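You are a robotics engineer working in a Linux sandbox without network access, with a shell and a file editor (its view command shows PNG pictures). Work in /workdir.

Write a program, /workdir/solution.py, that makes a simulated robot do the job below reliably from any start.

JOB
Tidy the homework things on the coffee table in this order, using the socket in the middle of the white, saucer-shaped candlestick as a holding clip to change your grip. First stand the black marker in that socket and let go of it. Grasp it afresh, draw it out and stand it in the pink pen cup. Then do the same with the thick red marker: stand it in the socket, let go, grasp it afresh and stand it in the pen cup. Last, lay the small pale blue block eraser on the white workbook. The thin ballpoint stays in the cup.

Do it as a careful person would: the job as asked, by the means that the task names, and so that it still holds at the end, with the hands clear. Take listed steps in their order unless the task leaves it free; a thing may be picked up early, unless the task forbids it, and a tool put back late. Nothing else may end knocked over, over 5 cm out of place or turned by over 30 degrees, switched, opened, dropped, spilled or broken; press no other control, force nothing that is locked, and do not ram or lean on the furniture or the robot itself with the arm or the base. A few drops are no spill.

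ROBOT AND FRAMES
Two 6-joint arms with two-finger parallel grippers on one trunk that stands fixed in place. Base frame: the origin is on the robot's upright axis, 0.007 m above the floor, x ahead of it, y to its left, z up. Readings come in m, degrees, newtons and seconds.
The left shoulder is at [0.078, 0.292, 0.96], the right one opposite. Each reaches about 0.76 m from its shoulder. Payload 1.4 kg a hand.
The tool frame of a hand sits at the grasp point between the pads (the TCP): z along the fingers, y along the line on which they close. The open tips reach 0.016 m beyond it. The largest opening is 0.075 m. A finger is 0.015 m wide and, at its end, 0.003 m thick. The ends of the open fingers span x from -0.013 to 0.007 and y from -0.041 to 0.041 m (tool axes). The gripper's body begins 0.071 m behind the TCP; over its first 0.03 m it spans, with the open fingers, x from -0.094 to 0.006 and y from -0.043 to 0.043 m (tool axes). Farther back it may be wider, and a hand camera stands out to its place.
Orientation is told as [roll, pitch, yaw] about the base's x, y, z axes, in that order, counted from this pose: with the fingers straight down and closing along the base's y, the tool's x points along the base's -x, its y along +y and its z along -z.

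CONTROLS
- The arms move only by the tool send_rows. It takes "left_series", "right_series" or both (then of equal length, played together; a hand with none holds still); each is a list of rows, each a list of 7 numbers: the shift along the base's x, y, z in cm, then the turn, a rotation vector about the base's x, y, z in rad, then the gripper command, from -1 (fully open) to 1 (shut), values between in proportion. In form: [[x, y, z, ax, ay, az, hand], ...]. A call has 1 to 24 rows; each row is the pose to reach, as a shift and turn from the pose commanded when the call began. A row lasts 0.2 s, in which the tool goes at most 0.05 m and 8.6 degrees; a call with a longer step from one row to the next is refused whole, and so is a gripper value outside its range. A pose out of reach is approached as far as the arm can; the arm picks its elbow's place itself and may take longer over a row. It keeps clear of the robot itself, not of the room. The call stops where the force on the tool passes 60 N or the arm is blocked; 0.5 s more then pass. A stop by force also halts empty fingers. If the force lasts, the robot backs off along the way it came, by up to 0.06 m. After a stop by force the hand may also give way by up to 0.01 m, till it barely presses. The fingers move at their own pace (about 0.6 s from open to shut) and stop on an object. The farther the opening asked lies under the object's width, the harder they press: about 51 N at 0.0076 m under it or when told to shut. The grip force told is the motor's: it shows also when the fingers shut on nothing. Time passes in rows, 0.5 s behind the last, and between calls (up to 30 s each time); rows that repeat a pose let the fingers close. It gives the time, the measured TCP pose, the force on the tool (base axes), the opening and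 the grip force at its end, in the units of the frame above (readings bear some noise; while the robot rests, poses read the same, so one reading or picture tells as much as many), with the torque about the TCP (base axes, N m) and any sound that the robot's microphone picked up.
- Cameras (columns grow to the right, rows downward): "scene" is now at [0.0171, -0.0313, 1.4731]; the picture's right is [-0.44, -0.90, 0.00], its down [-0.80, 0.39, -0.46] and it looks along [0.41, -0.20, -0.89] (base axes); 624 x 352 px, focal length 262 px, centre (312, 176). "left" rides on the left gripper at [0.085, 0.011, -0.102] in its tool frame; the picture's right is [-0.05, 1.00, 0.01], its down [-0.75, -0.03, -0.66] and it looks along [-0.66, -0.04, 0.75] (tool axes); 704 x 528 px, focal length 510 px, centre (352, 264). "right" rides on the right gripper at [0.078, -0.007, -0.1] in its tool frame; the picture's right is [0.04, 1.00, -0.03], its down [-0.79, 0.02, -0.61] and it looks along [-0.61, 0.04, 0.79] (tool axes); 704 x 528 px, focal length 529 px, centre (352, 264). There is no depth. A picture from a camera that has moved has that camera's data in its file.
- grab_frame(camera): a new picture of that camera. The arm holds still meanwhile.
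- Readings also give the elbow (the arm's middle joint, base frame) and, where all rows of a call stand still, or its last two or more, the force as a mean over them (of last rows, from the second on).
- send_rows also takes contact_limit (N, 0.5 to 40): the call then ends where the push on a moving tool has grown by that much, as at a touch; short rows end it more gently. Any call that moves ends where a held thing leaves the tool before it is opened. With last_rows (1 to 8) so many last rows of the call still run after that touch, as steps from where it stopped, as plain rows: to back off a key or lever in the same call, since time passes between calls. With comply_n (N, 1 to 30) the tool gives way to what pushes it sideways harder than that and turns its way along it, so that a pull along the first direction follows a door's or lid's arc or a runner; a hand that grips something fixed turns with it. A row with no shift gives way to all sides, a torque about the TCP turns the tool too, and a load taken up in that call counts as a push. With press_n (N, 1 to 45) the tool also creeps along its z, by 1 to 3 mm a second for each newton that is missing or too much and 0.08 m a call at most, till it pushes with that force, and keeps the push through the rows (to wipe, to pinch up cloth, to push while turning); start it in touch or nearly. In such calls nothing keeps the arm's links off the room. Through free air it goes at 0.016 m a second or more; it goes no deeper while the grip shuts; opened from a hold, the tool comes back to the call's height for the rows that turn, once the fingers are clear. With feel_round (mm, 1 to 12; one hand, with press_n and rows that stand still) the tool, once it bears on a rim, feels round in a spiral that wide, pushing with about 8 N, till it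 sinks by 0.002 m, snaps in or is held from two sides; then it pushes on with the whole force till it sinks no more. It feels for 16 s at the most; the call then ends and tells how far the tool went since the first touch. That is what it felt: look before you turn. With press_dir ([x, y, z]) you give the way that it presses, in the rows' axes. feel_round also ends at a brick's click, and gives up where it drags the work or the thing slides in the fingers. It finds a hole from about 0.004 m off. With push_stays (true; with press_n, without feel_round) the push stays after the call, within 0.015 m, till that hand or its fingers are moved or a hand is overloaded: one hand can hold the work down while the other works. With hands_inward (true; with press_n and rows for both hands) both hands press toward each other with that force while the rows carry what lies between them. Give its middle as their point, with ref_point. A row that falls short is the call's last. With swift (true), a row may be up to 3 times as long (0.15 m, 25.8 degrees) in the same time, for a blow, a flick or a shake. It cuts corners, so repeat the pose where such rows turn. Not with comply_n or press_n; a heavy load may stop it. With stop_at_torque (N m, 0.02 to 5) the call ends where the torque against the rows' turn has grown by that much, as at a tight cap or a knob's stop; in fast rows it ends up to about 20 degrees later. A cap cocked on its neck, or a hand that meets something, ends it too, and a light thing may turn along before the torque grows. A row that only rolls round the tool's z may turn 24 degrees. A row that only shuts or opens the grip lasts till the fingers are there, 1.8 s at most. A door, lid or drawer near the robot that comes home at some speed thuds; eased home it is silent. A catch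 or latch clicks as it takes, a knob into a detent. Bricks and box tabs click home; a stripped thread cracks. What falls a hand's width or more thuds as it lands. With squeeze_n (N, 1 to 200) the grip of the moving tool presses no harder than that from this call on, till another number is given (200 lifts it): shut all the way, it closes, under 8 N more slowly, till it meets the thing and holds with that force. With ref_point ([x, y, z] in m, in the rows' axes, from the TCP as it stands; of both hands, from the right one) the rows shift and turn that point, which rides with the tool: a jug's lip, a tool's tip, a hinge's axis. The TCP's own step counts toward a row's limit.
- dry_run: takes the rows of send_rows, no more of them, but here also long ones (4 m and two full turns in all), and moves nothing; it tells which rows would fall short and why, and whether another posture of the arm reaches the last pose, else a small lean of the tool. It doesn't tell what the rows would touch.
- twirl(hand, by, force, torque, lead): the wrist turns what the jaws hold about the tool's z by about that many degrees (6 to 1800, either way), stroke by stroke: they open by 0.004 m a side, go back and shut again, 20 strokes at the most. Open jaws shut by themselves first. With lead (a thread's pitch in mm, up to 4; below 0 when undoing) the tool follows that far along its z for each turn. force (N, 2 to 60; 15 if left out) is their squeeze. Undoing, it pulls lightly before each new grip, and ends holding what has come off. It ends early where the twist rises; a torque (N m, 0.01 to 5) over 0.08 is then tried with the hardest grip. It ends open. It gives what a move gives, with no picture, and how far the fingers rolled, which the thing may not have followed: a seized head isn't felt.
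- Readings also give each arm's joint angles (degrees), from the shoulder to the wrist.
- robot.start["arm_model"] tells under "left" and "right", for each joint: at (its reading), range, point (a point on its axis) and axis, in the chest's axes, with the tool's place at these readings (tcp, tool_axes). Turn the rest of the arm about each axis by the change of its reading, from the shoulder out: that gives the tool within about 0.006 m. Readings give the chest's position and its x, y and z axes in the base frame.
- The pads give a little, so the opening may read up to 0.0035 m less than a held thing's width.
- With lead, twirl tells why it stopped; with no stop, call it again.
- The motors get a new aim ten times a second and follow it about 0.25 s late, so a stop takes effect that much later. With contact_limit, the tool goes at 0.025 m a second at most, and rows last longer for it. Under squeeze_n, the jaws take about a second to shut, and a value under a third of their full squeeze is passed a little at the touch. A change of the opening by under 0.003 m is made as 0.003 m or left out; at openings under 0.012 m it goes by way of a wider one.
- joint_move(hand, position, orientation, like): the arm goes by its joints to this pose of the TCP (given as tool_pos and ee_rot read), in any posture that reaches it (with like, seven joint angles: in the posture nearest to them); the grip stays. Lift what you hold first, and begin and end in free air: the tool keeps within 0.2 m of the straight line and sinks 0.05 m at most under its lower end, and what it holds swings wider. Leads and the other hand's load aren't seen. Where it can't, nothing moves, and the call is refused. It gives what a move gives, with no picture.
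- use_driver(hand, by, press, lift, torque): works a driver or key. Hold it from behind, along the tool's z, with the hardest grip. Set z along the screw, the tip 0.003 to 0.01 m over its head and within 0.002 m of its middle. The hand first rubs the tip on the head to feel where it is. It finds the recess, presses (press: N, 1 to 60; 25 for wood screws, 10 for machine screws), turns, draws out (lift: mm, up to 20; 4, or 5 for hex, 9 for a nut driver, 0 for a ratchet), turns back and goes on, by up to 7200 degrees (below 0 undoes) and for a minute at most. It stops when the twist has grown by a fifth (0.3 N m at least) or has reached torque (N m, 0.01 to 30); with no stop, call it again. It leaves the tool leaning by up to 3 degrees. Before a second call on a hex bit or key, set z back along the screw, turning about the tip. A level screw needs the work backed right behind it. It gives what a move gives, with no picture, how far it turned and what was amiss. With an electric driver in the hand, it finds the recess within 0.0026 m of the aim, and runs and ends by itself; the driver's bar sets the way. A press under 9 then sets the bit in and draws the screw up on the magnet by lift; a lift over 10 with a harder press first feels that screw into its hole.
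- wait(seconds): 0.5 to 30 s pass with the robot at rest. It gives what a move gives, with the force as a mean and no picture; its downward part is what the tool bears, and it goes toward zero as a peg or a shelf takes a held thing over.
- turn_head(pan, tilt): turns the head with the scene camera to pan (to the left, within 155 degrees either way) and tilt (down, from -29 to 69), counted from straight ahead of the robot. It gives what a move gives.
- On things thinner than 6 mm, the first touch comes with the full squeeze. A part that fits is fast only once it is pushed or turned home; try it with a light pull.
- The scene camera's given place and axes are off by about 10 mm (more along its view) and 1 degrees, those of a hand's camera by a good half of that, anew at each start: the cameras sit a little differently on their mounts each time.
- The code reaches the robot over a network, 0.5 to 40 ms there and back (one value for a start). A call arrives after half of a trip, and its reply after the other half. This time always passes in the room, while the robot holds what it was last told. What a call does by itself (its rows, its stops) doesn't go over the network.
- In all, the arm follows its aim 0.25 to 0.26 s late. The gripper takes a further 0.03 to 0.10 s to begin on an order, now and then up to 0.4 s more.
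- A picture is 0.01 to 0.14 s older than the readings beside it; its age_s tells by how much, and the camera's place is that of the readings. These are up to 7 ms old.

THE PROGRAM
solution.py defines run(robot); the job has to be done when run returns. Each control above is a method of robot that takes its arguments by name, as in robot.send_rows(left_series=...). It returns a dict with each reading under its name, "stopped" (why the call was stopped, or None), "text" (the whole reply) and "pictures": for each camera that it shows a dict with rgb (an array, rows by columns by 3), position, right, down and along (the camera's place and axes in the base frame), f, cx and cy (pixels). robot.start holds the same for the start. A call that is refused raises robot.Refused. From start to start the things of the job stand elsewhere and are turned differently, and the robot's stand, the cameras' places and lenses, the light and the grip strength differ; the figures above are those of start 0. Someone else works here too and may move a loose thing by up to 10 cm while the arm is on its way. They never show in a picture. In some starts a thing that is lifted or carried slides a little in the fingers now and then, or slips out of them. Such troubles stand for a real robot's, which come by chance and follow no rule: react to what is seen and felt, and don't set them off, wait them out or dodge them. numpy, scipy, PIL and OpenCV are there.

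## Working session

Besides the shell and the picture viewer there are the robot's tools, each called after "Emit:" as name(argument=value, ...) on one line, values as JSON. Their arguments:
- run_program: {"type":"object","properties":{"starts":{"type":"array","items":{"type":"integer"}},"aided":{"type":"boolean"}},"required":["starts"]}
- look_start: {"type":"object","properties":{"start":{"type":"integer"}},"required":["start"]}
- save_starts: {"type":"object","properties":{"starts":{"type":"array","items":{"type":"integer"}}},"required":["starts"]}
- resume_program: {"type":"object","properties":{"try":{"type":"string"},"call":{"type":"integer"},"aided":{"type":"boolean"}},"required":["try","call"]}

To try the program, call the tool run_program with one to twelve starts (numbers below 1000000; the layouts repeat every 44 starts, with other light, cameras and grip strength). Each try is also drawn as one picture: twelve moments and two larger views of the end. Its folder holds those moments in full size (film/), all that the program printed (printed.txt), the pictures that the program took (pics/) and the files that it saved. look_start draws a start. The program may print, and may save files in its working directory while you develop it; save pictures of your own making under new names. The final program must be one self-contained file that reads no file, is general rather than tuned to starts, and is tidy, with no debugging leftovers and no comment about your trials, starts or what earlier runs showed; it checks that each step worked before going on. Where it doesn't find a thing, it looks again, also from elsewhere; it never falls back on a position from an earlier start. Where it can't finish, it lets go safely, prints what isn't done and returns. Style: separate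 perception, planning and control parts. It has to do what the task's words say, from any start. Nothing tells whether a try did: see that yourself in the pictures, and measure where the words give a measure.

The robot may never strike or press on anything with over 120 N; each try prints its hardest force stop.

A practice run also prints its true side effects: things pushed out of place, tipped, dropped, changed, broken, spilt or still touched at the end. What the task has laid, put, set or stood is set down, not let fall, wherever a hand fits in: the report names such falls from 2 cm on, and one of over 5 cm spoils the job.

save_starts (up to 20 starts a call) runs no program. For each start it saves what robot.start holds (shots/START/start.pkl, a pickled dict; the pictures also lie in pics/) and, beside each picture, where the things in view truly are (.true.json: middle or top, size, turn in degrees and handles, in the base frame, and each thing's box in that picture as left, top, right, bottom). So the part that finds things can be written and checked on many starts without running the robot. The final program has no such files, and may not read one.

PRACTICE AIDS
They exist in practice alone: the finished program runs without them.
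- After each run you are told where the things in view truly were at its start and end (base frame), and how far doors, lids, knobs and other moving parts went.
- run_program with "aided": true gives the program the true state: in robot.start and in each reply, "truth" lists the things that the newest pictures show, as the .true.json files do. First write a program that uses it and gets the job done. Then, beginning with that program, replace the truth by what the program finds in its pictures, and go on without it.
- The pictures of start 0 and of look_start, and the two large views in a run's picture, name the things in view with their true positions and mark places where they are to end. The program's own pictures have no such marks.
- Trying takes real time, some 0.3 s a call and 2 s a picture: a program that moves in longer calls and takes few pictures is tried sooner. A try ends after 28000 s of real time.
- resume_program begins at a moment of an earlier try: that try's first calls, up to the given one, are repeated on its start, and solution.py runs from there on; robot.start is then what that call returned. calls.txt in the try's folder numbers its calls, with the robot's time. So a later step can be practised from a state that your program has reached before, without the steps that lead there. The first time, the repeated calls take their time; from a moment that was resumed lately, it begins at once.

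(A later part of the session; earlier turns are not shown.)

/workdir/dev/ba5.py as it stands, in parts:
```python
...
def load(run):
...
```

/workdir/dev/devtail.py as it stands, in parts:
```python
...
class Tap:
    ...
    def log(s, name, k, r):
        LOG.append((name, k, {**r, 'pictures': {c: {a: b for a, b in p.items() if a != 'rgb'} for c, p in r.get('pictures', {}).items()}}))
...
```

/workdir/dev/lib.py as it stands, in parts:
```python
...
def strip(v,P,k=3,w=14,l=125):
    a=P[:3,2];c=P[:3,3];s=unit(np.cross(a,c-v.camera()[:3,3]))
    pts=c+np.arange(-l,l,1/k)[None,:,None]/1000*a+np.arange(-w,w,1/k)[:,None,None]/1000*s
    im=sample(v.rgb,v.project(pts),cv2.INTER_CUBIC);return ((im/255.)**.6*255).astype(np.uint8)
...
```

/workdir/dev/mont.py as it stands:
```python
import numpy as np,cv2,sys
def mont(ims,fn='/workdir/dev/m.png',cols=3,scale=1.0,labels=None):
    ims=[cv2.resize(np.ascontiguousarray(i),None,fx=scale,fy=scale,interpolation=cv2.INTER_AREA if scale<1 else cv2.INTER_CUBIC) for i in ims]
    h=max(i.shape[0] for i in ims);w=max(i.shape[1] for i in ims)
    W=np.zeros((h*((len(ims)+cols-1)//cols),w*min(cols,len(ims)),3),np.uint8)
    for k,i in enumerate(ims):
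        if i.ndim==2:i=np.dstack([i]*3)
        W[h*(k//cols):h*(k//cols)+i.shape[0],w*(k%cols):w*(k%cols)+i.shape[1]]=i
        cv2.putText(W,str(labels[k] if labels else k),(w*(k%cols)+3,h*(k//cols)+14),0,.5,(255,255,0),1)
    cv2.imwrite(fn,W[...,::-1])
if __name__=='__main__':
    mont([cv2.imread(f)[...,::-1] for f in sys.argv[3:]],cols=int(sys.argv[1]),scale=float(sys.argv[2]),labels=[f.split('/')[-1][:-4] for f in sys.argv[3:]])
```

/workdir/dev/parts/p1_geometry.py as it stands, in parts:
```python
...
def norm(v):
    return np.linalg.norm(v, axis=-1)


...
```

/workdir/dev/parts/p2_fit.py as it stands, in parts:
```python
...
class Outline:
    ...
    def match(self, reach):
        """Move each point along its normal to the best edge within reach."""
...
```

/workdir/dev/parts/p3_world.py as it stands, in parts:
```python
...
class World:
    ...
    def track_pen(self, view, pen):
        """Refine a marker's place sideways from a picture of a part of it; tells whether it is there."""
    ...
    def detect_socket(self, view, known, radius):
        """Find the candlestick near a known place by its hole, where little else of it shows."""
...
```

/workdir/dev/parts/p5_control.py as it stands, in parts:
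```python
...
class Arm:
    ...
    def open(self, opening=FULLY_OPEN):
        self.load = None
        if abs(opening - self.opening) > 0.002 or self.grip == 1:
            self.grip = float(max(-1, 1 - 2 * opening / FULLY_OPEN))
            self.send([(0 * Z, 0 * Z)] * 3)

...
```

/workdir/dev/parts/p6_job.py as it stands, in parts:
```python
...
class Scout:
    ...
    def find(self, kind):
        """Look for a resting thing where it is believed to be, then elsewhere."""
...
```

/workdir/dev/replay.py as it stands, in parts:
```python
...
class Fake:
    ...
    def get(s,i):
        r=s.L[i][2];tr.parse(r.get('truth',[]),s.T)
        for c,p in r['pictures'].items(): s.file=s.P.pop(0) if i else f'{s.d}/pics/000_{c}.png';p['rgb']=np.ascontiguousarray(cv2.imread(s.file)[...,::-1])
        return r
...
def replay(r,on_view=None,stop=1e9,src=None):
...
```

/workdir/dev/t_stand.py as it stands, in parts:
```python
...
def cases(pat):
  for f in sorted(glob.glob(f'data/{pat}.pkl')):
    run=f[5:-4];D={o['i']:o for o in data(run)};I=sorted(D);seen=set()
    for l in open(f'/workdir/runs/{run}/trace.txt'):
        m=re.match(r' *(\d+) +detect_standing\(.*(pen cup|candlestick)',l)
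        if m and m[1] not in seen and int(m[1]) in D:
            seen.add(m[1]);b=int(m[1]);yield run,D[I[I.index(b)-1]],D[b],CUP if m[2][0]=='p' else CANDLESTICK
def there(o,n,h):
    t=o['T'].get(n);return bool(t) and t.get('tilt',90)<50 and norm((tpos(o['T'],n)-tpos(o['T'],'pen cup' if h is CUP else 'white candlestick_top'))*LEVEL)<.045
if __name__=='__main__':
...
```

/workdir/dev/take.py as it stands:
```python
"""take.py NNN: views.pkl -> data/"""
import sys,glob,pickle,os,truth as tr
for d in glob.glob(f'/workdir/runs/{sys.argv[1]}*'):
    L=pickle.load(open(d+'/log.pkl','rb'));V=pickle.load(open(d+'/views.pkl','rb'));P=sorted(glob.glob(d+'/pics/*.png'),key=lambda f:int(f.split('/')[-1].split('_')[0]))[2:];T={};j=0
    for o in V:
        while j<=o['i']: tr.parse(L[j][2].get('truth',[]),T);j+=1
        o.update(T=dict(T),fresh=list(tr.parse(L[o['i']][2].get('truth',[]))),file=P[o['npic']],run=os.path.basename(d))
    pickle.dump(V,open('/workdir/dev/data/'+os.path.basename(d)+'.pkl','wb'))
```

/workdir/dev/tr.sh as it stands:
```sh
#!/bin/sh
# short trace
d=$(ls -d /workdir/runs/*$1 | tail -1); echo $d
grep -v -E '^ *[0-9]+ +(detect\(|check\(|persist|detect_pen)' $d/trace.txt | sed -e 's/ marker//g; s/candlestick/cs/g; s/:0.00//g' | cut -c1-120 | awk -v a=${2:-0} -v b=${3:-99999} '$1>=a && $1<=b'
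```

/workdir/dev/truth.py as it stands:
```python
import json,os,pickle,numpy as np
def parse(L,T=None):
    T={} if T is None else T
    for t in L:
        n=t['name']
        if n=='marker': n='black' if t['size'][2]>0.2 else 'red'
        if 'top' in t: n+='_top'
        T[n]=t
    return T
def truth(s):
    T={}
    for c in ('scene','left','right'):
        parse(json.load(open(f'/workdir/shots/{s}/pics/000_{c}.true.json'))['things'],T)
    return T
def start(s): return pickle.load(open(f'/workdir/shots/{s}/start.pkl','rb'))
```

Emit:
run_program(starts=[1,2,3,4,5,6,7,8,9,10,11,12], aided=true)

```text
start 1: the program ran to its end; ended at 723 s after 322 calls; force stops 0; side effects: none; picture: runs/014_start1/film.png
truly, at the start (base frame, m): marker middle [0.292, -0.146, 0.448], turned -84.0 degrees; white candlestick top [0.416, 0.093, 0.446], turned 16.0 degrees; marker middle [0.277, -0.124, 0.448], turned -84.0 degrees; eraser middle [0.321, 0.049, 0.453], turned -20.0 degrees; workbook middle [0.541, -0.413, 0.448], turned 17.0 degrees; ballpoint pen middle [0.43, -0.046, 0.527], turned -11.0 degrees; pen cup middle [0.427, -0.066, 0.503], turned -11.0 degrees; enamel candlestick middle [0.428, 0.097, 0.458], turned 16.0 degrees; coffee table middle [0.436, -0.039, 0.221], turned -86.0 degrees
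truly, at the end (base frame, m): marker middle [0.457, 0.071, 0.544], turned 66.0 degrees; white candlestick top [0.417, 0.089, 0.446], turned 20.0 degrees; marker middle [0.277, -0.124, 0.448], turned -84.0 degrees; eraser middle [0.321, 0.049, 0.453], turned -20.0 degrees; workbook middle [0.541, -0.413, 0.448], turned 17.0 degrees
Trying again: the black marker is not to be found.
Trying again: the black marker is not to be found.
Trying again: the black marker is not to be found.
Trying again: the black marker is not to be found.
Trying again: the black marker is not to be found.
Trying again: the black marker is not to be found.
Not done, as the black marker is not to be found: stand the black marker in the cup; stand the red marker in the cup; lay the eraser on the workbook.

start 2: the program ran to its end; ended at 1120 s after 569 calls; force stops 0; side effects: none; picture: runs/014_start2/film.png
truly, at the start (base frame, m): marker middle [0.399, -0.133, 0.461], turned -92.0 degrees; white candlestick top [0.563, 0.141, 0.459], turned -2.0 degrees; marker middle [0.396, -0.063, 0.461], turned -92.0 degrees; eraser middle [0.424, 0.029, 0.467], turned 142.0 degrees; workbook middle [0.615, -0.333, 0.46], turned 170.0 degrees; enamel candlestick middle [0.576, 0.14, 0.471], turned -2.0 degrees; ballpoint pen middle [0.601, -0.042, 0.54], turned -75.0 degrees; pen cup middle [0.582, -0.048, 0.516], turned -74.0 degrees; coffee table middle [0.567, 0.001, 0.231], turned -93.0 degrees
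truly, at the end (base frame, m): marker middle [0.598, -0.054, 0.565], turned -3.0 degrees; white candlestick top [0.566, 0.144, 0.459], turned -2.0 degrees; marker middle [0.584, -0.055, 0.55], turned 108.0 degrees; eraser middle [0.618, -0.334, 0.481], turned 81.0 degrees; workbook middle [0.615, -0.333, 0.46], turned 170.0 degrees
The red marker was let go in the cup and is nowhere else, but is not plainly seen there.
Trying again: the eraser or the workbook is not to be found.
Trying again: the eraser or the workbook is not to be found.
Trying again: the eraser or the workbook is not to be found.
Trying again: the eraser or the workbook is not to be found.
Trying again: the eraser or the workbook is not to be found.
Trying again: the eraser or the workbook is not to be found.
Not done, as the eraser or the workbook is not to be found: lay the eraser on the workbook.

start 3: the program did not end by itself; ended at 170 s after 117 calls; force stops 0; side effects: none; picture: runs/014_start3/film.png
truly, at the start (base frame, m): marker middle [0.298, -0.235, 0.438], turned -94.0 degrees; white candlestick top [0.48, -0.031, 0.436], turned 114.0 degrees; marker middle [0.287, -0.211, 0.438], turned -94.0 degrees; eraser middle [0.341, -0.133, 0.444], turned -115.0 degrees; workbook middle [0.402, -0.484, 0.438], turned -14.0 degrees; ballpoint pen middle [0.494, -0.168, 0.518], turned -138.0 degrees; pen cup middle [0.48, -0.154, 0.494], turned -137.0 degrees; enamel candlestick middle [0.475, -0.019, 0.448], turned 114.0 degrees; coffee table middle [0.456, -0.155, 0.215], turned -95.0 degrees
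truly, at the end (base frame, m): marker middle [0.469, -0.182, 0.542], turned 30.0 degrees; white candlestick top [0.483, -0.028, 0.436], turned 114.0 degrees; pen cup top [0.48, -0.154, 0.435], turned -137.0 degrees; marker middle [0.288, -0.211, 0.438], turned -95.0 degrees; eraser middle [0.341, -0.133, 0.444], turned -115.0 degrees; workbook middle [0.402, -0.484, 0.438], turned -14.0 degrees; ballpoint pen middle [0.494, -0.168, 0.518], turned -138.0 degrees; pen cup middle [0.48, -0.154, 0.494], turned -137.0 degrees; enamel candlestick middle [0.478, -0.016, 0.448], turned 114.0 degrees; coffee table middle [0.456, -0.155, 0.215], turned -95.0 degrees; glass middle [0.647, 0.209, 0.496], turned -94.0 degrees

start 4: the program ran to its end; ended at 580 s after 273 calls; force stops 0; side effects: none; picture: runs/014_start4/film.png
truly, at the start (base frame, m): marker middle [0.386, -0.055, 0.431], turned -87.0 degrees; white candlestick top [0.517, 0.179, 0.429], turned 3.0 degrees; pen cup top [0.545, 0.02, 0.428], turned -87.0 degrees; marker middle [0.383, -0.079, 0.431], turned -87.0 degrees; eraser middle [0.348, 0.008, 0.438], turned 151.0 degrees; workbook middle [0.561, -0.257, 0.431], turned 170.0 degrees; ballpoint pen middle [0.564, 0.022, 0.51], turned -88.0 degrees; pen cup middle [0.545, 0.02, 0.486], turned -87.0 degrees; enamel candlestick middle [0.529, 0.179, 0.441], turned 3.0 degrees; coffee table middle [0.532, 0.039, 0.212], turned -89.0 degrees; glass middle [0.676, 0.415, 0.489], turned -87.0 degrees
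truly, at the end (base frame, m): marker middle [0.544, 0.031, 0.535], turned 176.0 degrees; white candlestick top [0.517, 0.179, 0.429], turned 3.0 degrees; marker middle [0.522, 0.013, 0.518], turned -93.0 degrees; eraser middle [0.559, -0.254, 0.452], turned 99.0 degrees; workbook middle [0.561, -0.257, 0.431], turned 170.0 degrees
Trying again: the eraser is not seen where it was.

start 5: the program did not end by itself; ended at 294 s after 141 calls; force stops 0; side effects: none; picture: runs/014_start5/film.png
truly, at the start (base frame, m): marker middle [0.325, 0.062, 0.429], turned -88.0 degrees; white candlestick top [0.457, 0.294, 0.427], turned 2.0 degrees; marker middle [0.323, 0.038, 0.429], turned -88.0 degrees; eraser middle [0.354, 0.241, 0.434], turned -16.0 degrees; workbook middle [0.49, -0.188, 0.428], turned -149.0 degrees; ballpoint pen middle [0.503, 0.137, 0.508], turned -88.0 degrees; pen cup middle [0.484, 0.135, 0.484], turned -88.0 degrees; enamel candlestick middle [0.469, 0.294, 0.439], turned 2.0 degrees; coffee table middle [0.471, 0.154, 0.211], turned -89.0 degrees; glass middle [0.617, 0.527, 0.486], turned -88.0 degrees
truly, at the end (base frame, m): marker middle [0.323, 0.038, 0.429], turned -88.0 degrees; workbook middle [0.49, -0.188, 0.428], turned -149.0 degrees; pen cup middle [0.484, 0.135, 0.484], turned -88.0 degrees; coffee table middle [0.471, 0.154, 0.211], turned -89.0 degrees; enamel candlestick middle [0.47, 0.294, 0.439], turned 2.0 degrees

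start 6: the program did not end by itself; ended at 216 s after 125 calls; force stops 0; side effects: none; picture: runs/014_start6/film.png
truly, at the start (base frame, m): marker middle [0.316, -0.034, 0.455], turned -90.0 degrees; white candlestick top [0.472, 0.246, 0.453], turned 0.0 degrees; marker middle [0.311, 0.036, 0.455], turned -90.0 degrees; eraser middle [0.385, 0.084, 0.461], turned -73.0 degrees; workbook middle [0.577, -0.269, 0.455], turned 173.0 degrees; enamel candlestick middle [0.484, 0.246, 0.465], turned 0.0 degrees; ballpoint pen middle [0.518, 0.095, 0.534], turned -40.0 degrees; pen cup middle [0.506, 0.079, 0.51], turned -39.0 degrees; coffee table middle [0.48, 0.106, 0.223], turned -91.0 degrees; glass middle [0.651, 0.497, 0.513], turned -90.0 degrees
truly, at the end (base frame, m): marker middle [0.442, 0.215, 0.551], turned 154.0 degrees; white candlestick top [0.472, 0.246, 0.453], turned 0.0 degrees; marker middle [0.311, 0.036, 0.455], turned -90.0 degrees; eraser middle [0.385, 0.084, 0.461], turned -73.0 degrees; workbook middle [0.577, -0.269, 0.455], turned 173.0 degrees; ballpoint pen middle [0.518, 0.095, 0.534], turned -40.0 degrees; pen cup middle [0.506, 0.079, 0.51], turned -39.0 degrees; enamel candlestick middle [0.484, 0.246, 0.465], turned 0.0 degrees; coffee table middle [0.48, 0.106, 0.223], turned -91.0 degrees; round speaker pairing button middle [0.181, -0.813, 0.476], slid to -0.0 (shut 0.0, open 0.002)
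truly, parts that move: round speaker pairing button slides from 0 (shut) to 2 (open) mm: -0 at the start, -0 to -0 on the way, -0 at the end
Trying again: the black marker did not go into the socket.

start 7: the program ran to its end; ended at 1393 s after 666 calls; force stops 0; side effects: none; picture: runs/014_start7/film.png
truly, at the start (base frame, m): marker middle [0.247, -0.076, 0.418], turned -92.0 degrees; white candlestick top [0.393, 0.144, 0.416], turned -2.0 degrees; marker middle [0.243, -0.101, 0.418], turned -92.0 degrees; workbook middle [0.424, -0.359, 0.418], turned -8.0 degrees; ballpoint pen middle [0.425, -0.032, 0.498], turned -83.0 degrees; enamel candlestick middle [0.406, 0.144, 0.428], turned -2.0 degrees; pen cup middle [0.406, -0.035, 0.474], turned -82.0 degrees; coffee table middle [0.397, 0.004, 0.203], turned -93.0 degrees; glass middle [0.567, 0.361, 0.476], turned -92.0 degrees
truly, at the end (base frame, m): marker middle [0.406, -0.047, 0.522], turned 48.0 degrees; white candlestick top [0.381, 0.145, 0.416], turned -3.0 degrees; marker middle [0.406, -0.025, 0.508], turned 116.0 degrees; eraser middle [0.423, -0.354, 0.438], turned 100.0 degrees; workbook middle [0.424, -0.359, 0.418], turned -8.0 degrees
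Trying again: the black marker is not to be found.
Trying again: the black marker is not to be found.
Trying again: the black marker is not seen where it was.
Trying again: the fingers did not shut on the black marker.
Trying again: the black marker slipped out of the fingers.
Trying again: the red marker slipped out of the fingers.
Trying again: the eraser is not seen where it was.
Trying again: the eraser or the workbook is not to be found.
Trying again: the eraser or the workbook is not to be found.
Trying again: the eraser or the workbook is not to be found.
Trying again: the eraser or the workbook is not to be found.
Trying again: the eraser or the workbook is not to be found.
Not done, as the eraser or the workbook is not to be found: lay the eraser on the workbook.

start 8: the program ran to its end; ended at 1189 s after 491 calls; force stops 0; side effects: none; picture: runs/014_start8/film.png
truly, at the start (base frame, m): marker middle [0.413, -0.077, 0.427], turned -89.0 degrees; white candlestick top [0.549, 0.15, 0.424], turned 1.0 degrees; marker middle [0.41, -0.102, 0.427], turned -89.0 degrees; eraser middle [0.426, 0.057, 0.433], turned -45.0 degrees; workbook middle [0.566, -0.33, 0.426], turned 39.0 degrees; ballpoint pen middle [0.597, -0.031, 0.506], turned -89.0 degrees; pen cup middle [0.577, -0.032, 0.482], turned -88.0 degrees; enamel candlestick middle [0.561, 0.151, 0.437], turned 1.0 degrees; coffee table middle [0.559, 0.01, 0.211], turned -91.0 degrees
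truly, at the end (base frame, m): marker middle [0.583, -0.047, 0.531], turned 105.0 degrees; white candlestick top [0.55, 0.15, 0.424], turned 1.0 degrees; pen cup top [0.577, -0.032, 0.423], turned -88.0 degrees; marker middle [0.584, -0.021, 0.516], turned -35.0 degrees; eraser middle [0.57, -0.33, 0.447], turned -91.0 degrees; workbook middle [0.569, -0.33, 0.426], turned 39.0 degrees
Trying again: the black marker is not to be found.
Trying again: the black marker is not to be found.
Trying again: the black marker is not to be found.
Trying again: the black marker is not to be found.
Trying again: the black marker is not to be found.

start 9: the program ran to its end; ended at 568 s after 266 calls; force stops 0; side effects: none; picture: runs/014_start9/film.png
truly, at the start (base frame, m): marker middle [0.342, -0.01, 0.452], turned -84.0 degrees; white candlestick top [0.462, 0.235, 0.449], turned 6.0 degrees; marker middle [0.327, 0.011, 0.452], turned -84.0 degrees; eraser middle [0.333, 0.092, 0.457], turned -158.0 degrees; workbook middle [0.562, -0.246, 0.451], turned 161.0 degrees; ballpoint pen middle [0.519, 0.082, 0.531], turned -84.0 degrees; enamel candlestick middle [0.474, 0.237, 0.461], turned 6.0 degrees; pen cup middle [0.499, 0.079, 0.507], turned -84.0 degrees; coffee table middle [0.485, 0.097, 0.225], turned -85.0 degrees; glass middle [0.61, 0.494, 0.509], turned -84.0 degrees
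truly, at the end (base frame, m): marker middle [0.496, 0.092, 0.556], turned -150.0 degrees; white candlestick top [0.462, 0.235, 0.449], turned 6.0 degrees; marker middle [0.497, 0.07, 0.541], turned 41.0 degrees; eraser middle [0.562, -0.248, 0.471], turned 131.0 degrees; workbook middle [0.562, -0.246, 0.451], turned 161.0 degrees

start 10: the program ran to its end; ended at 570 s after 267 calls; force stops 0; side effects: none; picture: runs/014_start10/film.png
truly, at the start (base frame, m): marker middle [0.419, -0.103, 0.45], turned -97.0 degrees; white candlestick top [0.59, 0.109, 0.448], turned -7.0 degrees; marker middle [0.41, -0.079, 0.45], turned -97.0 degrees; eraser middle [0.398, 0.092, 0.455], turned 129.0 degrees; workbook middle [0.566, -0.342, 0.45], turned -177.0 degrees; ballpoint pen middle [0.587, -0.087, 0.529], turned 107.0 degrees; pen cup middle [0.606, -0.08, 0.505], turned 108.0 degrees; enamel candlestick middle [0.603, 0.108, 0.46], turned -7.0 degrees; coffee table middle [0.582, -0.031, 0.225], turned -98.0 degrees
truly, at the end (base frame, m): marker middle [0.6, -0.072, 0.554], turned -13.0 degrees; white candlestick top [0.584, 0.105, 0.448], turned -6.0 degrees; marker middle [0.607, -0.096, 0.539], turned 34.0 degrees; eraser middle [0.568, -0.344, 0.469], turned 73.0 degrees; workbook middle [0.566, -0.342, 0.45], turned -177.0 degrees

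start 11: the program ran to its end; ended at 527 s after 249 calls; force stops 0; side effects: none; picture: runs/014_start11/film.png
truly, at the start (base frame, m): marker middle [0.287, 0.138, 0.457], turned -86.0 degrees; white candlestick top [0.415, 0.381, 0.454], turned 4.0 degrees; marker middle [0.273, 0.16, 0.457], turned -86.0 degrees; eraser middle [0.35, 0.259, 0.463], turned 112.0 degrees; workbook middle [0.47, -0.067, 0.456], turned -172.0 degrees; enamel candlestick middle [0.428, 0.382, 0.467], turned 4.0 degrees; ballpoint pen middle [0.467, 0.225, 0.536], turned -86.0 degrees; pen cup middle [0.448, 0.223, 0.512], turned -86.0 degrees; coffee table middle [0.434, 0.242, 0.229], turned -87.0 degrees
truly, at the end (base frame, m): marker middle [0.433, 0.249, 0.56], turned 12.0 degrees; white candlestick top [0.408, 0.374, 0.454], turned 4.0 degrees; marker middle [0.446, 0.214, 0.546], turned 21.0 degrees; eraser middle [0.474, -0.071, 0.477], turned 58.0 degrees; workbook middle [0.47, -0.068, 0.456], turned -172.0 degrees; enamel candlestick middle [0.42, 0.375, 0.467], turned 4.0 degrees; glass middle [0.573, 0.637, 0.514], turned -86.0 degrees

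start 12: the simulator could not run this start; take another
```

```bash
cd /workdir/runs; for s in 3 5 6; do ls 014_start$s; cat 014_start$s/printed.txt; tail -3 014_start$s/calls.txt | cut -c1-200; done; ls 014_start12; dmesg 2>/dev/null | tail -8; free -m
```

```text
calls.txt
film
film.png
pics
printed.txt
solution.py
115 166.2 s grab_frame
116 170.1 s send_rows
117 170.1 s grab_frame
calls.txt
film
film.png
pics
printed.txt
solution.py
139 292.6 s send_rows
140 292.8 s grab_frame
141 294.4 s send_rows
calls.txt
film
film.png
pics
printed.txt
solution.py
Trying again: the black marker did not go into the socket.
123 208.2 s grab_frame
124 211.8 s send_rows
125 216.1 s grab_frame
pics
printed.txt
solution.py
               total        used        free      shared  buff/cache   available
Mem:            3984         336        3623          13         247        3648
Swap:              0           0           0
```

```bash
cd /workdir/dev && export OMP_NUM_THREADS=1 && cat replay.py; sed -i "s/^for d in glob.glob(f'\/workdir\/runs\/{sys.argv\[1\]}\*'):/for d in [d for d in glob.glob(f'\/workdir\/runs\/{sys.argv[1]}*') if os.path.exists(d+'\/views.pkl')]:/" take.py; python3 take.py 014; ls data | grep 014; ./tr.sh 014_start11
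```

```text
"""replay.py RUN [calls...]  : replays a run's own program on its log; draws the beliefs into the pictures"""
import pickle,glob,sys,os,cv2,numpy as np,truth as tr
from mont import mont
np.set_printoptions(precision=1,suppress=True,linewidth=220)
def folder(r): return f'/workdir/runs/{r}' if os.path.isdir(f'/workdir/runs/{r}') else sorted(glob.glob(f'/workdir/runs/{r}*') if '_' in r or r[0]=='0' and len(r)==3 else glob.glob(f'/workdir/runs/*_start{r}'))[-1]
class End(BaseException): pass
class Fake:
    Refused=ValueError
    def __init__(s,d,hook=None,stop=1e9):
        s.d=d;s.L=pickle.load(open(d+'/log.pkl','rb'));s.i=0;s.hook=hook;s.stop=stop;s.T={};s.P=sorted(glob.glob(d+'/pics/*.png'),key=lambda f:int(f.split('/')[-1].split('_')[0]))[3:];s.start=s.get(0)
    def get(s,i):
        r=s.L[i][2];tr.parse(r.get('truth',[]),s.T)
        for c,p in r['pictures'].items(): s.file=s.P.pop(0) if i else f'{s.d}/pics/000_{c}.png';p['rgb']=np.ascontiguousarray(cv2.imread(s.file)[...,::-1])
        return r
    def __getattr__(s,n):
        def call(**k):
            if s.hook: s.hook(s)
            s.i+=1
            if s.i>=len(s.L) or s.i>s.stop: raise End
            if s.L[s.i][0]!=n: print('diverged at',s.i,n);raise End
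            return s.get(s.i)
        return call
def draw(G,view,bodies,k=1,gamma=.75):
    im=np.clip((view.rgb/255.)**gamma*255,0,255).astype(np.uint8);im=cv2.resize(im,None,fx=k,fy=k,interpolation=cv2.INTER_CUBIC)
    for b in bodies:
        o=G['Outline'](b,view)
        for u,v in zip(o.pixels,o.visible):
            x,y=np.clip((u+.5)*k-.5,-9,9999).astype(int)
            if 0<=x<im.shape[1] and 0<=y<im.shape[0]: im[y:y+2,x:x+2]=(0,255,0) if v else (0,160,255)
    return im
def replay(r,on_view=None,stop=1e9,src=None):
    d=folder(r);G={};code=open(src or d+'/solution.py').read();exec(compile(code,src or d+'/solution.py','exec'),G);V={};init=G['View'].__init__;J=[]
    def vi(v,p):
        init(v,p);V[F.i]=v;v.file=F.file

    G['View'].__init__=vi
    def hook(F):
        if F.i and F.i in V and on_view: on_view(G,J[0],F,V[F.i])
    F=Fake(d,hook,stop);J.append(G['Job'](G['Tap'](F)))
    try: J[0].run();hook(F)
    except End: pass
    except G['Setback'] as e: hook(F)
    return G,J[0],F,V
if __name__=='__main__':
    want=[int(a) for a in sys.argv[2:]];ims=[];lab=[]
    def on_view(G,J,F,v):
        if want and F.i not in want: return
        B=list(J.world.things.values())
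        if hasattr(v,'calibration'): B+=[b for b in [J.arms[v.calibration.nominal.side].load] if b]
        ims.append(draw(G,v,B)[:450]);lab.append(F.i)
    replay(sys.argv[1],on_view,max(want) if want else 1e9);n=len(ims)
    mont(ims,cols=2 if n<=4 else 3 if n<=9 else 4 if n<=20 else 5,scale=1 if n<=4 else .75 if n<=9 else .55 if n<=20 else .45,labels=lab)
014_start1.pkl
014_start10.pkl
014_start11.pkl
014_start2.pkl
014_start4.pkl
014_start7.pkl
014_start8.pkl
014_start9.pkl
/workdir/runs/014_start11
  0  survey() -> True
 17  look_over_table() -> True
 17   find(eraser) -> True
 19   find(red) -> True
 21   find(workbook) -> True
 23   find_standing(ballpoint pen cup) -> True
 27    detect_standing(ballpoint pen cup) -> ballpoint:0.79
 27  advance_marker(black) -> False
 27   locate(black)
 27    find(black) -> True
 33   plan_pick(black) -> 0.0120 left
 35   track_pen(black) -> True
 39   touch_down(left) -> -0.0004
 44   grasp(left black:0.38)
 46   deliver(left)
 49    detect_socket(cs 0.0160) -> cs
 49    measure_held(black) -> black:0.44
 52    detect_socket(cs 0.0030) -> cs
 52    measure_held(black) -> black:0.41
 55    detect_socket(cs 0.0030) -> cs
 55    measure_held(black) -> black:0.40
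 57    touch_down(left 0.0120 [-0. -0. -1.]) -> inf
 64    touch_down(left 0.0200 [-0. -0. -1.]) -> 0.0015
 74  advance_marker(black) -> False
 74   locate(black) -> cs
 74    find_standing(black cs) -> True
 78     detect_standing(black cs) -> black:0.60
 78   plan_regrasp(black) -> 0.0119 left
 80   track_pen(black) -> True
 84   grasp(left black:0.67)
 89   deliver(left)
 91    measure_held(black) -> black:0.72
 93    touch_down(left 0.0250 [-0.02 -0.05 -1.  ]) -> -0.0009
116  advance_marker(black) -> True
116   locate(black) -> pen cup
116    find_standing(black pen cup) -> True
120     detect_standing(black pen cup) -> black:0.68
120     detect_standing(ballpoint pen cup) -> ballpoint:0.70
120  advance_marker(red) -> False
120   locate(red)
120    find(red) -> True
122   plan_pick(red) -> 0.0116 left
124   track_pen(red) -> True
128   touch_down(left) -> -0.0008
133   grasp(left red:0.47)
135   deliver(left)
138    detect_socket(cs 0.0160) -> cs
138    measure_held(red) -> red:0.46
141    detect_socket(cs 0.0030) -> cs
141    measure_held(red) -> red:0.46
144    detect_socket(cs 0.0030) -> cs
144    measure_held(red) -> red:0.45
146    touch_down(left 0.0120 [-0. -0. -1.]) -> inf
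153    touch_down(left 0.0200 [-0. -0. -1.]) -> 0.0017
163  advance_marker(red) -> False
163   locate(red) -> cs
163    find_standing(red cs) -> True
167     detect_standing(red cs) -> red:0.62
167   plan_regrasp(red) -> 0.0119 left
170   track_pen(red) -> True
174   grasp(left red:0.70)
179   deliver(left)
181    measure_held(red) -> red:0.66
183    touch_down(left 0.0250 [-0.02  0.05 -1.  ]) -> -0.0031
205  advance_marker(red) -> True
205   locate(red) -> pen cup
205    find_standing(red pen cup) -> True
209     detect_standing(black pen cup) -> black:0.59
209     detect_standing(red pen cup) -> red:0.62
209     detect_standing(ballpoint pen cup) -> ballpoint:0.67
209  advance_eraser() -> False
209   find(workbook) -> True
211   find(eraser) -> True
213   plan_pick(eraser) -> 0.0074 left
219   touch_down(left) -> inf
222   grasp(left eraser)
224   deliver(left)
227    touch_down(left) -> -0.0022
238  advance_eraser() -> True
238   find(workbook) -> True
241   find(eraser) -> True
```

```bash
cd /workdir/dev && export OMP_NUM_THREADS=1 && cat > prof.py <<'EOF'
import replay,cProfile,pstats,resource,sys
last=[0]
def ov(G,J,F,v):
    m=resource.getrusage(0).ru_maxrss//1024
    if m>last[0]+40: print(F.i,m,'MB');last[0]=m
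p=cProfile.Profile();p.enable();replay.replay(sys.argv[1],ov,src=(sys.argv[2:] or [None])[0]);p.disable()
S=pstats.Stats(p).stats
for k,v in sorted(S.items(),key=lambda kv:-kv[1][3])[:75]:
    if 'solution' in k[0]: print('%s %d %.0f/%.0f;'%(k[2],v[0],v[2],v[3]),end=' ')
EOF
python3 prof.py 014_start11
```

```text
4 222 MB
23 287 MB
49 394 MB
120 528 MB
run 1 0/24; g 5 0/24; persist 5 0/24; advance_marker 6 0/16; locate 6 0/10; pen_likeness 876 0/9; climb 152 0/9; <lambda> 3 0/9; pen_edges 1225 0/9; clearness 2450 2/8; check 29 0/7; find 9 0/7; <lambda> 3 0/7; find_standing 5 0/7; confirm 10 0/6; deliver 5 0/5; sight_standing 5 0/5; detect_standing 8 0/5; detect_pen 5 0/4; stand_in_socket 2 0/4; aim_at_socket 2 0/4; measure_held 8 0/3; clearance 207 0/3; survey 1 0/3; detect 41 0/3; sweep 94 1/3; calibrate 29 0/3; advance_eraser 2 0/3; dot 51617 1/2; look_at 23 0/2; travel 42 0/2; in_camera 8299 0/2; look_over_table 1 0/2; sample 22996 0/2; camera 10992 0/2; segment_distance 3698 1/2; route 42 0/2; adjust 891 0/2; tool 11590 0/2; frames 14215 0/2; ease 50 0/2; misfit 5311 0/2; linearise 4243 0/2; tool 12532 0/2; turn 141687 1/2; refine 30 0/2; place 13641 1/1; pixels 16413 1/1; frame 300672 1/1; fit 236 0/1; search 2 0/1; best_fit 41 0/1; pen_contrast 8 0/1; viewpoints 24 0/1; stand_in_cup 2 0/1; facing_pose 2461 0/1; support 54 0/1; plan_view 23 0/1; go 10 0/1; __init__ 2822 0/1; fit_fingers 1 0/1; shift 142054 0/1; nudge 40455 0/1; <genexpr> 63 0/1; strength 1139 0/1; norm 39850 0/1; pose 13107 0/1; 
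```

```bash
cd /workdir/dev && export OMP_NUM_THREADS=1 && cat steps.py; cat > moves.py <<'EOF'
"""moves.py RUN: when things truly moved"""
import pickle,sys,numpy as np,truth as tr,glob
for r in sys.argv[1:]:
  L=pickle.load(open('/workdir/runs/'+r.replace('_','_start')+'/log.pkl','rb'));last={};out=[]
  for i,(n,k,rep) in enumerate(L):
    for name,t in tr.parse(rep.get('truth',[])).items():
        if name not in('black','red','eraser','workbook','pen cup','white candlestick_top'): continue
        p=np.array(t.get('centre') or t['top'])
        if name in last and np.linalg.norm(p-last[name][0])>.0015:
            d=((p-last[name][0])*1e3).round().astype(int).tolist()
            out.append(f"{last[name][1]}-{i} {name[:5]} {d}"+(f" t{t.get('tilt',0):.0f}" if name in('black','red') else ''))
        last[name]=p,i
  print(r,'; '.join(out).replace(', ',','))
EOF
python3 moves.py 014_11 014_10 014_1
```

```text
import pickle,sys,numpy as np
from replay import folder
import truth as tr
np.set_printoptions(precision=1,suppress=True,linewidth=250,floatmode='fixed',sign=' ')
L=pickle.load(open(folder(sys.argv[1])+'/log.pkl','rb'));a,b=map(int,sys.argv[2:4]);T={}
for i,(n,k,r) in enumerate(L[:b+1]):
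    if 'left_tool_pos' not in r:
        if i>=a and len(sys.argv)>4:
            T=tr.parse(r.get('truth',[]));print(i,'pic',[(m,T[m].get('centre') or T[m]['top'],T[m]['yaw'],T[m].get('tilt')) for m in T if any(w in m for w in sys.argv[4:])])
        continue
    if i>=a and n=='send_rows':
        s='left' if 'left_series' in k else 'right';R=np.array(k[s+'_series'])
        print(i,s[0],len(R),'cmd',R[-1,:3]*10,'got',(np.array(r[s+'_tool_pos'])-last[s+'_tool_pos'])*1000,'F',np.array(r[s+'_contact_force']),'w',r[s+'_gripper_width'],r['stopped'] or '',*[l[:70] for l in r['text'].split('\n') if 'reach' in l or 'leant' in l or 'sound' in l or 'thud' in l])
    last=r
014_11 45-46 black [1,2,49] t90; 46-47 black [122,225,157] t2; 47-48 black [3,14,0] t0; 49-50 black [-3,10,-26] t2; 50-51 black [0,0,-8] t2; 52-53 black [2,-10,-15] t1; 53-54 black [2,1,-6] t1; 55-56 black [-1,1,-1] t1; 56-57 black [-2,-1,-5] t1; 57-58 black [1,0,-4] t1; 58-59 black [1,0,-4] t1; 59-60 black [0,1,-2] t1; 60-61 black [0,-1,-3] t1; 61-62 black [0,0,-4] t1; 62-63 black [-1,0,-2] t1; 63-64 black [1,0,-4] t1; 64-65 black [0,0,-4] t1; 65-66 black [0,1,-3] t1; 66-67 black [-1,-1,-4] t1; 67-68 black [1,0,-3] t1; 68-69 black [0,0,-2] t1; 71-72 black [-3,-4,0] t2; 71-72 white [-3,-4,0]; 72-73 black [-2,-3,0] t0; 85-86 black [-1,0,6] t0; 86-87 black [0,-2,9] t0; 87-88 black [5,3,16] t1; 88-89 black [-9,-3,28] t1; 89-90 black [50,-125,88] t3; 91-92 black [3,-1,-12] t3; 92-93 black [-5,-1,-9] t3; 93-94 black [3,0,-7] t3; 94-95 black [0,0,-8] t3; 95-96 black [0,0,-8] t3; 96-97 black [-1,0,-10] t3; 97-98 black [-1,0,-10] t3; 98-99 black [0,-1,-8] t4; 99-100 black [-3,-1,-11] t4; 100-101 black [-2,-1,-9] t4; 101-102 black [1,0,-8] t4; 102-103 black [-1,-1,-10] t4; 103-104 black [1,0,-9] t4; 104-105 black [1,0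,-9] t4; 105-106 black [1,-2,-6] t4; 106-107 black [-1,0,-5] t4; 107-108 black [0,0,-2] t4; 108-109 black [0,0,-3] t4; 109-110 black [-1,0,-4] t4; 113-114 black [-6,6,0] t6; 114-115 black [-10,4,-1] t12; 133-134 red [0,-3,0] t90; 134-135 red [0,2,50] t89; 135-136 red [99,211,212] t4; 136-137 red [39,6,-72] t0; 138-139 red [-4,7,-28] t1; 139-140 red [0,-1,-5] t1; 141-142 red [2,-8,-14] t1; 142-143 red [0,1,-6] t1; 144-145 red [-1,0,-2] t1; 145-146 red [0,-1,-5] t1; 146-147 red [1,0,-3] t1; 147-148 red [1,1,-4] t1; 148-149 red [0,0,-3] t1; 149-150 red [-1,-1,-2] t1; 150-151 red [0,0,-4] t1; 151-152 red [0,1,-3] t1; 152-153 red [0,-1,-2] t1; 153-154 red [0,0,-5] t1; 154-155 red [0,0,-4] t1; 155-156 red [0,0,-2] t1; 156-157 red [0,0,-3] t1; 157-158 red [0,1,-4] t1; 160-161 white [-1,-2,0]; 160-161 red [-2,-2,0] t2; 161-162 red [-3,-5,0] t2; 164-165 red [1,3,0] t1; 165-166 red [-2,-3,0] t1; 175-176 white [-2,0,0]; 175-176 red [0,-1,7] t0; 176-177 red [0,0,7] t0; 177-178 red [0,0,17] t0; 178-179 red [1,1,29] t0; 179-180 red [47,-172,89] t3; 181-182 red [-2,1,-17] t4; 182-183 red [3,1,-4] t4; 183-184 red [-2,1,-11] t4; 184-185 red [0,1,-8] t4; 185-186 red [-2,1,-9] t4; 186-187 red [-1,0,-10] t4; 187-188 red [-1,0,-10] t4; 188-189 red [1,1,-9] t4; 189-190 red [0,1,-9] t4; 190-191 red [0,0,-8] t4; 191-192 red [-1,1,-9] t4; 192-193 red [1,0,-9] t4; 193-194 red [-1,0,-10] t4; 194-195 red [1,1,-9] t4; 195-196 red [1,0,-7] t4; 196-197 red [0,1,-4] t4; 197-198 red [1,-1,-2] t4; 198-199 red [-2,1,-3] t4; 199-200 red [-1,0,-2] t4; 202-203 red [-4,5,0] t1; 223-224 erase [-3,2,50]; 224-225 erase [123,-327,21]; 226-227 erase [1,0,-30]; 227-228 erase [0,-1,-8]; 228-229 erase [1,-1,-5]; 229-230 erase [-1,1,-5]; 230-231 erase [1,-1,-2]; 231-232 erase [-2,2,-4]; 232-233 erase [2,-1,-2]; 233-234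 erase [2,-3,0]
014_10 60-61 black [1,-2,0] t90; 61-62 black [-4,4,45] t89; 62-63 black [178,206,165] t0; 64-65 black [-6,10,-31] t2; 65-66 black [-2,1,-9] t2; 67-68 black [4,-7,-12] t2; 68-69 black [-2,0,-8] t1; 70-71 black [1,-1,-4] t0; 71-72 black [0,0,-5] t1; 72-73 black [0,0,-4] t1; 73-74 black [0,0,-2] t1; 74-75 black [-1,0,-4] t1; 75-76 black [0,1,-2] t1; 76-77 black [-1,0,-4] t1; 77-78 black [0,0,-4] t1; 78-79 black [-1,0,-3] t1; 79-80 black [-1,0,-6] t1; 80-81 black [0,0,-4] t1; 81-82 black [-1,0,-2] t1; 82-83 black [2,-1,-1] t1; 84-85 black [-2,0,0] t1; 85-86 black [4,1,0] t1; 86-87 black [-3,-1,0] t1; 98-99 black [-2,-1,5] t1; 98-99 white [-3,1,0]; 99-100 black [3,0,10] t0; 100-101 black [0,2,15] t0; 101-102 black [-7,-1,27] t1; 102-103 black [15,-170,94] t4; 105-106 black [-1,1,-16] t3; 106-107 black [-2,-2,-8] t3; 107-108 black [-1,1,-8] t3; 108-109 black [0,1,-10] t3; 109-110 black [1,-1,-9] t3; 110-111 black [3,-2,-7] t3; 111-112 black [-2,2,-11] t3; 112-113 black [1,-1,-9] t3; 113-114 black [1,-1,-8] t3; 114-115 black [1,0,-10] t3; 115-116 black [0,0,-9] t3; 116-117 black [1,-1,-8] t3; 117-118 black [0,0,-9] t3; 118-119 black [-1,-1,-10] t3; 119-120 black [0,-1,-6] t3; 120-121 black [0,0,-3] t3; 121-122 black [-1,0,-4] t3; 122-123 black [0,0,-3] t3; 123-124 black [1,-1,-4] t3; 127-128 black [1,-3,0] t1; 149-150 red [-3,5,46] t88; 150-151 red [186,181,146] t1; 152-153 red [-8,8,-26] t3; 153-154 red [-5,1,-8] t3; 155-156 red [7,-5,-14] t1; 156-157 red [-1,0,-7] t1; 158-159 red [-3,-1,-4] t1; 159-160 red [3,0,-2] t1; 160-161 red [-2,0,-4] t1; 161-162 red [-1,0,-4] t1; 162-163 red [2,0,-3] t1; 163-164 red [0,0,-2] t1; 164-165 red [-1,0,-4] t1; 165-166 red [-1,0,-3] t1; 166-167 red [0,0,-3] t1; 167-168 red [-1,0,-4] t1; 168-169 red [-1,0,-4] t1; 169-170 red [0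,0,-4] t1; 170-171 red [-1,0,-3] t1; 171-172 red [1,0,-3] t1; 174-175 red [-2,-1,0] t1; 176-177 red [7,-1,0] t2; 177-178 red [-6,1,0] t2; 178-179 red [5,-1,0] t2; 179-180 red [-4,1,0] t1; 190-191 white [-1,-5,0]; 190-191 red [0,-6,1] t1; 191-192 red [5,1,16] t1; 192-193 red [-5,4,16] t1; 193-194 red [-1,-4,29] t1; 194-195 red [25,-209,95] t5; 197-198 red [-4,-2,-22] t4; 198-199 red [7,0,0] t3; 199-200 red [-2,0,-10] t3; 200-201 red [-2,1,-10] t3; 201-202 red [1,1,-8] t3; 202-203 red [0,0,-10] t3; 203-204 red [-1,0,-9] t3; 204-205 red [0,0,-9] t3; 205-206 red [0,2,-9] t3; 206-207 red [0,0,-8] t3; 207-208 red [-1,2,-9] t3; 208-209 red [0,0,-9] t3; 209-210 red [0,0,-9] t3; 210-211 red [1,1,-9] t3; 211-212 red [-2,-1,-9] t3; 212-213 red [2,1,-4] t3; 213-214 red [-1,0,-4] t3; 214-215 red [1,0,-3] t3; 215-216 red [-1,0,-2] t3; 216-217 red [1,0,-3] t3; 217-218 red [3,1,-2] t3; 220-221 red [0,5,0] t1; 245-246 erase [-1,-4,47]; 246-247 erase [167,-432,27]; 248-249 erase [3,0,-31]; 249-250 erase [-2,0,-9]; 250-251 erase [2,0,-6]; 251-252 erase [0,-1,-4]; 252-253 erase [-3,0,-5]; 253-254 erase [2,0,-2]; 254-255 erase [-1,0,-3]; 255-256 erase [2,0,0]
014_1 59-60 black [0,-2,0] t90; 60-61 black [0,0,49] t90; 61-62 black [134,-74,2] t90; 62-63 black [5,0,-20] t90; 63-64 black [-3,0,-10] t90; 64-65 black [1,0,-5] t90; 65-66 black [0,0,-4] t90; 66-67 black [1,0,-4] t90; 67-68 black [-2,-1,-3] t90; 68-69 black [2,1,-3] t90; 69-70 black [-1,0,-2] t90; 70-71 black [2,0,0] t90; 72-73 black [1,-3,0] t90; 88-89 black [-1,2,0] t90; 89-90 black [-3,-1,49] t89; 90-91 black [15,303,157] t12; 91-92 black [-6,3,0] t7; 93-94 black [-14,4,-22] t6; 94-95 black [0,0,-9] t6; 96-97 black [8,-1,-14] t6; 97-98 black [0,1,-4] t6; 99-100 black [-1,-1,-3] t6; 100-101 black [-2,-1,-7] t6; 101-102 black [1,2,-3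] t6; 102-103 black [0,0,-3] t6; 103-104 black [-1,-1,-2] t6; 104-105 black [0,0,-3] t6; 105-106 black [0,2,-3] t7; 106-107 black [0,1,-2] t7; 107-108 black [-1,-2,-3] t7; 108-109 black [0,2,-6] t7; 109-110 black [-1,-1,-5] t7; 110-111 black [0,1,-2] t7; 111-112 black [-1,0,-4] t7; 112-113 black [0,1,-2] t7; 113-114 black [0,-1,-3] t7; 117-118 black [30,-18,-9] t28; 267-268 black [5,-3,0] t31; 267-268 white [1,-3,2]; 269-270 black [-3,2,0] t28; 269-270 white [0,-1,-2]
```

```bash
cd /workdir/dev && export OMP_NUM_THREADS=1 && python3 steps.py 014_start11 68 75; python3 steps.py 014_start10 97 100;  ./tr.sh 014_start1 44 130 | grep -v -E 'detect_socket|locate|deliver'
```

```text
68 l 2 cmd [-0.1  0.3 -3.0] got [ 0.4  0.6 -2.7] F [-1.8 -3.4  2.7] w 0.0124 
69 l 2 cmd [-0.3  0.1 -3.0] got [-0.6  0.0 -2.9] F [-2.0 -3.2  3.3] w 0.0124 
70 l 2 cmd [-0.1  0.3 -3.0] got [ 0.3  0.5 -0.7] F [-2.5 -4.3  4.7] w 0.0124 
71 l 2 cmd [-0.2  0.1 -3.0] got [ 1.0  0.2 -0.2] F [-2.9 -3.9  6.2] w 0.0124 
72 l 2 cmd [ 0.0 -0.0  4.4] got [-3.0 -2.6  0.4] F [ 4.2  4.3 -4.4] w 0.0124 
73 l 3 cmd [ 0.0  0.0  0.0] got [-2.5 -1.7 -3.5] F [ 2.2  2.1 -2.0] w 0.0748 
74 l 7 cmd [-6.9 51.8 58.7] got [-7.9 49.6 53.8] F [ 0.5 -1.0 -0.9] w 0.0748 
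75 l 21 cmd [  20.8 -117.4  103.7] got [  17.9 -113.5  103.2] F [ 4.2  0.3 -2.3] w 0.0748 
97 l 3 cmd [  6.8  -3.3 -10.2] got [  6.7  -2.9 -10.1] F [-6.2  2.1  3.7] w 0.0449 
98 l 4 cmd [ 0.0  0.0  0.0] got [-0.3 -0.5 -0.9] F [-2.3  0.8  3.0] w 0.0125 
99 l 3 cmd [  6.4   2.9  19.9] got [ 0.6  2.5  5.5] F [ 4.2 -0.7 -3.9] w 0.0125 
100 l 3 cmd [  0.9   1.2  10.2] got [  1.5   0.5  10.9] F [ 2.7 -1.7 -4.0] w 0.0125 
/workdir/runs/014_start1
 47   plan_pick(black) -> -0.0000 right
 47   plan_relay(black) -> 0.0065 right
 49   track_pen(black) -> True
 53   touch_down(right) -> 0.0002
 59   grasp(right black:0.44)
 63   touch_down(right) -> 0.0011
 75  advance_marker(black) -> False
 75    find(black) -> True
 77   plan_pick(black) -> 0.0057 right
 79   track_pen(black) -> True
 83   touch_down(right) -> -0.0017
 88   grasp(right black:0.48)
 93    measure_held(black) -> black:0.57
 96    measure_held(black) -> black:0.50
 99    measure_held(black) -> black:0.42
101    touch_down(right 0.0120 [-0.09  0.05 -0.99]) -> inf
108    touch_down(right 0.0200 [-0.09  0.05 -0.99]) -> 0.0055
119  advance_marker(black) !! the black is not to be found
119    find_standing(black cs) -> False
125     detect_standing(black cs) -> None
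127     detect_standing(black cs) -> None
129     detect_standing(black cs) -> None
129    find(black) -> False
```

```bash
cd /workdir/dev && export OMP_NUM_THREADS=1 && cat > ev.py <<'EOF'
"""ev.py RUN [a b]: key events with the markers' true state"""
import pickle,sys,re,numpy as np,truth as tr
d='/workdir/runs/'+sys.argv[1].replace('_','_start');a,b=(list(map(int,sys.argv[2:4]))+[0,9999])[:2] if len(sys.argv)>2 else (0,9999)
L=pickle.load(open(d+'/log.pkl','rb'));T={};S=[]
for n,k,r in L: tr.parse(r.get('truth',[]),T);S.append(dict(T))
prev=None
for l in open(d+'/trace.txt'):
    i=int(l.split()[0]);t=l.strip().split(None,1)[1].replace(' marker','').replace('candlestick','cs').replace('pen cup','cup').replace('ballpoint','bp')
    if not a<=i<=b or re.match(r'detect\(|check|persist|detect_pen|locate|deliver|glance|survey|look_over|detect_socket.*> cs|track_pen.*True|advance.*(True|False)|find.*True',t): continue
    t=re.sub(r'(left|right) 0.0\d+ \[(.*)\]',lambda m:m[1]+' lean%.0f'%np.degrees(np.arcsin(min(1,np.hypot(*map(float,m[2].split()[:2]))))),t)
    if 'lean' in t and 'inf' in t: continue
    for k in('black','red'):
        if k in t and k in S[i] and re.match('detect_st|measure',t): t+=' t%.0f'%S[i][k].get('tilt',0)
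    t=re.sub(r'-> (black|red|bp):','',t).replace('detect_standing','ds').replace('measure_held','mh').replace('touch_down','td').replace('find_standing','fs').replace(' -> ','>')
    if t!=prev: print(i,t,end='; ')
    prev=t
print()
EOF
python3 ev.py 014_7 0 520; echo; python3 ev.py 014_8 0 330; echo;  python3 ev.py 014_2 200 480
```

```text
58 ds(bp cup) 0.81; 58 advance_marker(black) !! the black is not to be found; 58 find(black)>False; 91 fs(black cs)>False; 96 ds(black cs)>None t90; 100 advance_marker(black) !! the black is not to be found; 100 find(black)>False; 126 fs(black cs)>False; 133 ds(black cs)>None t90; 137 advance_marker(black) !! the black is not seen where it was; 144 plan_pick(black)>-0.0652 left; 144 plan_relay(black)>0.0040 right; 146 track_pen(black)>False; 146 advance_marker(black) !! the fingers did not shut on the black; 152 plan_pick(black)>-0.0657 left; 152 plan_relay(black)>0.0068 right; 154 track_pen(black)>False; 158 td(right)>-0.0137; 160 grasp(right black:0.48) !! the fingers did not shut on the black; 164 advance_marker(black) !! the black slipped out of the fingers; 168 plan_pick(black)>-0.0340 left; 168 plan_relay(black)>0.0104 right; 175 td(right)>-0.0123; 177 grasp(right black:0.56); 185 plan_pick(black)>-0.0092 left; 185 plan_relay(black)>0.0084 right; 191 td(right)>-0.0019; 196 grasp(right black:0.30); 200 td(right)>-0.0023; 217 plan_pick(black)>0.0115 left; 223 td(left)>-0.0002; 228 grasp(left black:0.48); 232 mh(black:0.00) 0.55 t1; 235 mh(black:0.00) 0.54 t1; 247 td(left lean0)>0.0029; 261 ds(black cs) 0.63 t1; 261 plan_regrasp(black)>0.0119 left; 264 track_pen(black)>False; 268 grasp(left black:0.63); 275 mh(black:0.00) 0.63 t4; 277 td(left lean3)>0.0010; 304 ds(black cup) 0.61 t0; 304 ds(bp cup) 0.70; 309 plan_pick(red)>-0.1322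 right; 309 plan_relay(red)>0.0116 right; 315 td(right)>-0.0013; 320 grasp(right red:0.48); 324 td(right)>-0.0012; 335 advance_marker(red) !! the red slipped out of the fingers; 337 plan_pick(red)>0.0109 left; 345 td(left)>-0.0101; 348 grasp(left red:0.46); 356 plan_pick(red)>0.0109 left; 363 td(left)>-0.0003; 368 grasp(left red:0.57); 373 mh(red:0.00) 0.44 t0; 376 mh(red:0.00) 0.44 t1; 379 mh(red:0.00) 0.44 t0; 387 td(left lean0)>0.0043; 402 ds(red cs) 0.58 t1; 402 plan_regrasp(red)>0.0119 left; 409 grasp(left red:0.54); 416 mh(red:0.00) 0.63 t3; 418 td(left lean3)>0.0001; 445 ds(black cup) 0.71 t0; 445 ds(red cup) 0.63 t2; 445 ds(bp cup)>None; 445 advance_eraser() !! the eraser is not seen where it was; 451 plan_pick(eraser)>0.0078 right; 470 td(right)>-0.0103; 473 grasp(right eraser:0.00); 478 td(right)>-0.0009; 490 advance_eraser() !! the eraser or the workbook is not to be found; 492 find(eraser)>False; 520 advance_eraser() !! the eraser or the workbook is not to be found; 

53 ds(bp cup) 0.77; 53 advance_marker(black) !! the black is not to be found; 53 find(black)>False; 73 fs(black cs)>False; 79 ds(black cs)>None t90; 84 advance_marker(black) !! the black is not to be found; 84 find(black)>False; 111 fs(black cs)>False; 117 ds(black cs)>None t90; 121 advance_marker(black) !! the black is not to be found; 121 find(black)>False; 144 fs(black cs)>False; 149 ds(black cs)>None t90; 153 advance_marker(black) !! the black is not to be found; 153 find(black)>False; 181 fs(black cs)>False; 187 ds(black cs)>None t90; 192 advance_marker(black) !! the black is not to be found; 192 find(black)>False; 219 fs(black cs)>False; 224 ds(black cs)>None t90; 241 plan_pick(black)>0.0065 left; 249 td(left)>-0.0039; 253 grasp(left black:0.58); 258 mh(black:0.00) 0.59 t0; 261 mh(black:0.00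) 0.63 t2; 264 mh(black:0.00) 0.66 t1; 273 td(left lean0)>0.0047; 288 ds(black cs) 0.55 t1; 288 plan_regrasp(black)>0.0048 left; 294 grasp(left black:0.48); 301 mh(black:0.00) 0.46 t2; 304 td(left lean3)>-0.0010; 

213 ds(red cs)>None t0; 217 ds(red cs) 0.57 t0; 217 plan_regrasp(red)>0.0048 right; 225 grasp(right red:0.46); 232 mh(red:0.00) 0.48 t1; 235 td(right lean1)>0.0006; 258 fs(red cup)>False; 262 ds(black cup) 0.56 t0; 262 ds(red cup)>None t1; 262 ds(bp cup) 0.59; 264 ds(black cup) 0.55 t0; 264 ds(red cup)>None t1; 264 ds(bp cup) 0.51; 266 ds(black cup) 0.48 t0; 266 ds(red cup)>None t1; 266 ds(bp cup) 0.49; 266 fs(red cs)>False; 271 ds(red cs)>None t1; 275 find(red)>False; 300 plan_pick(eraser)>0.0095 right; 306 td(right)>inf; 309 grasp(right eraser:0.00); 314 td(right)>0.0022; 327 advance_eraser() !! the eraser or the workbook is not to be found; 330 find(eraser)>False; 358 advance_eraser() !! the eraser or the workbook is not to be found; 361 find(eraser)>False; 402 advance_eraser() !! the eraser or the workbook is not to be found; 405 find(eraser)>False; 444 advance_eraser() !! the eraser or the workbook is not to be found; 446 find(eraser)>False; 474 advance_eraser() !! the eraser or the workbook is not to be found; 476 find(eraser)>False; 
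```

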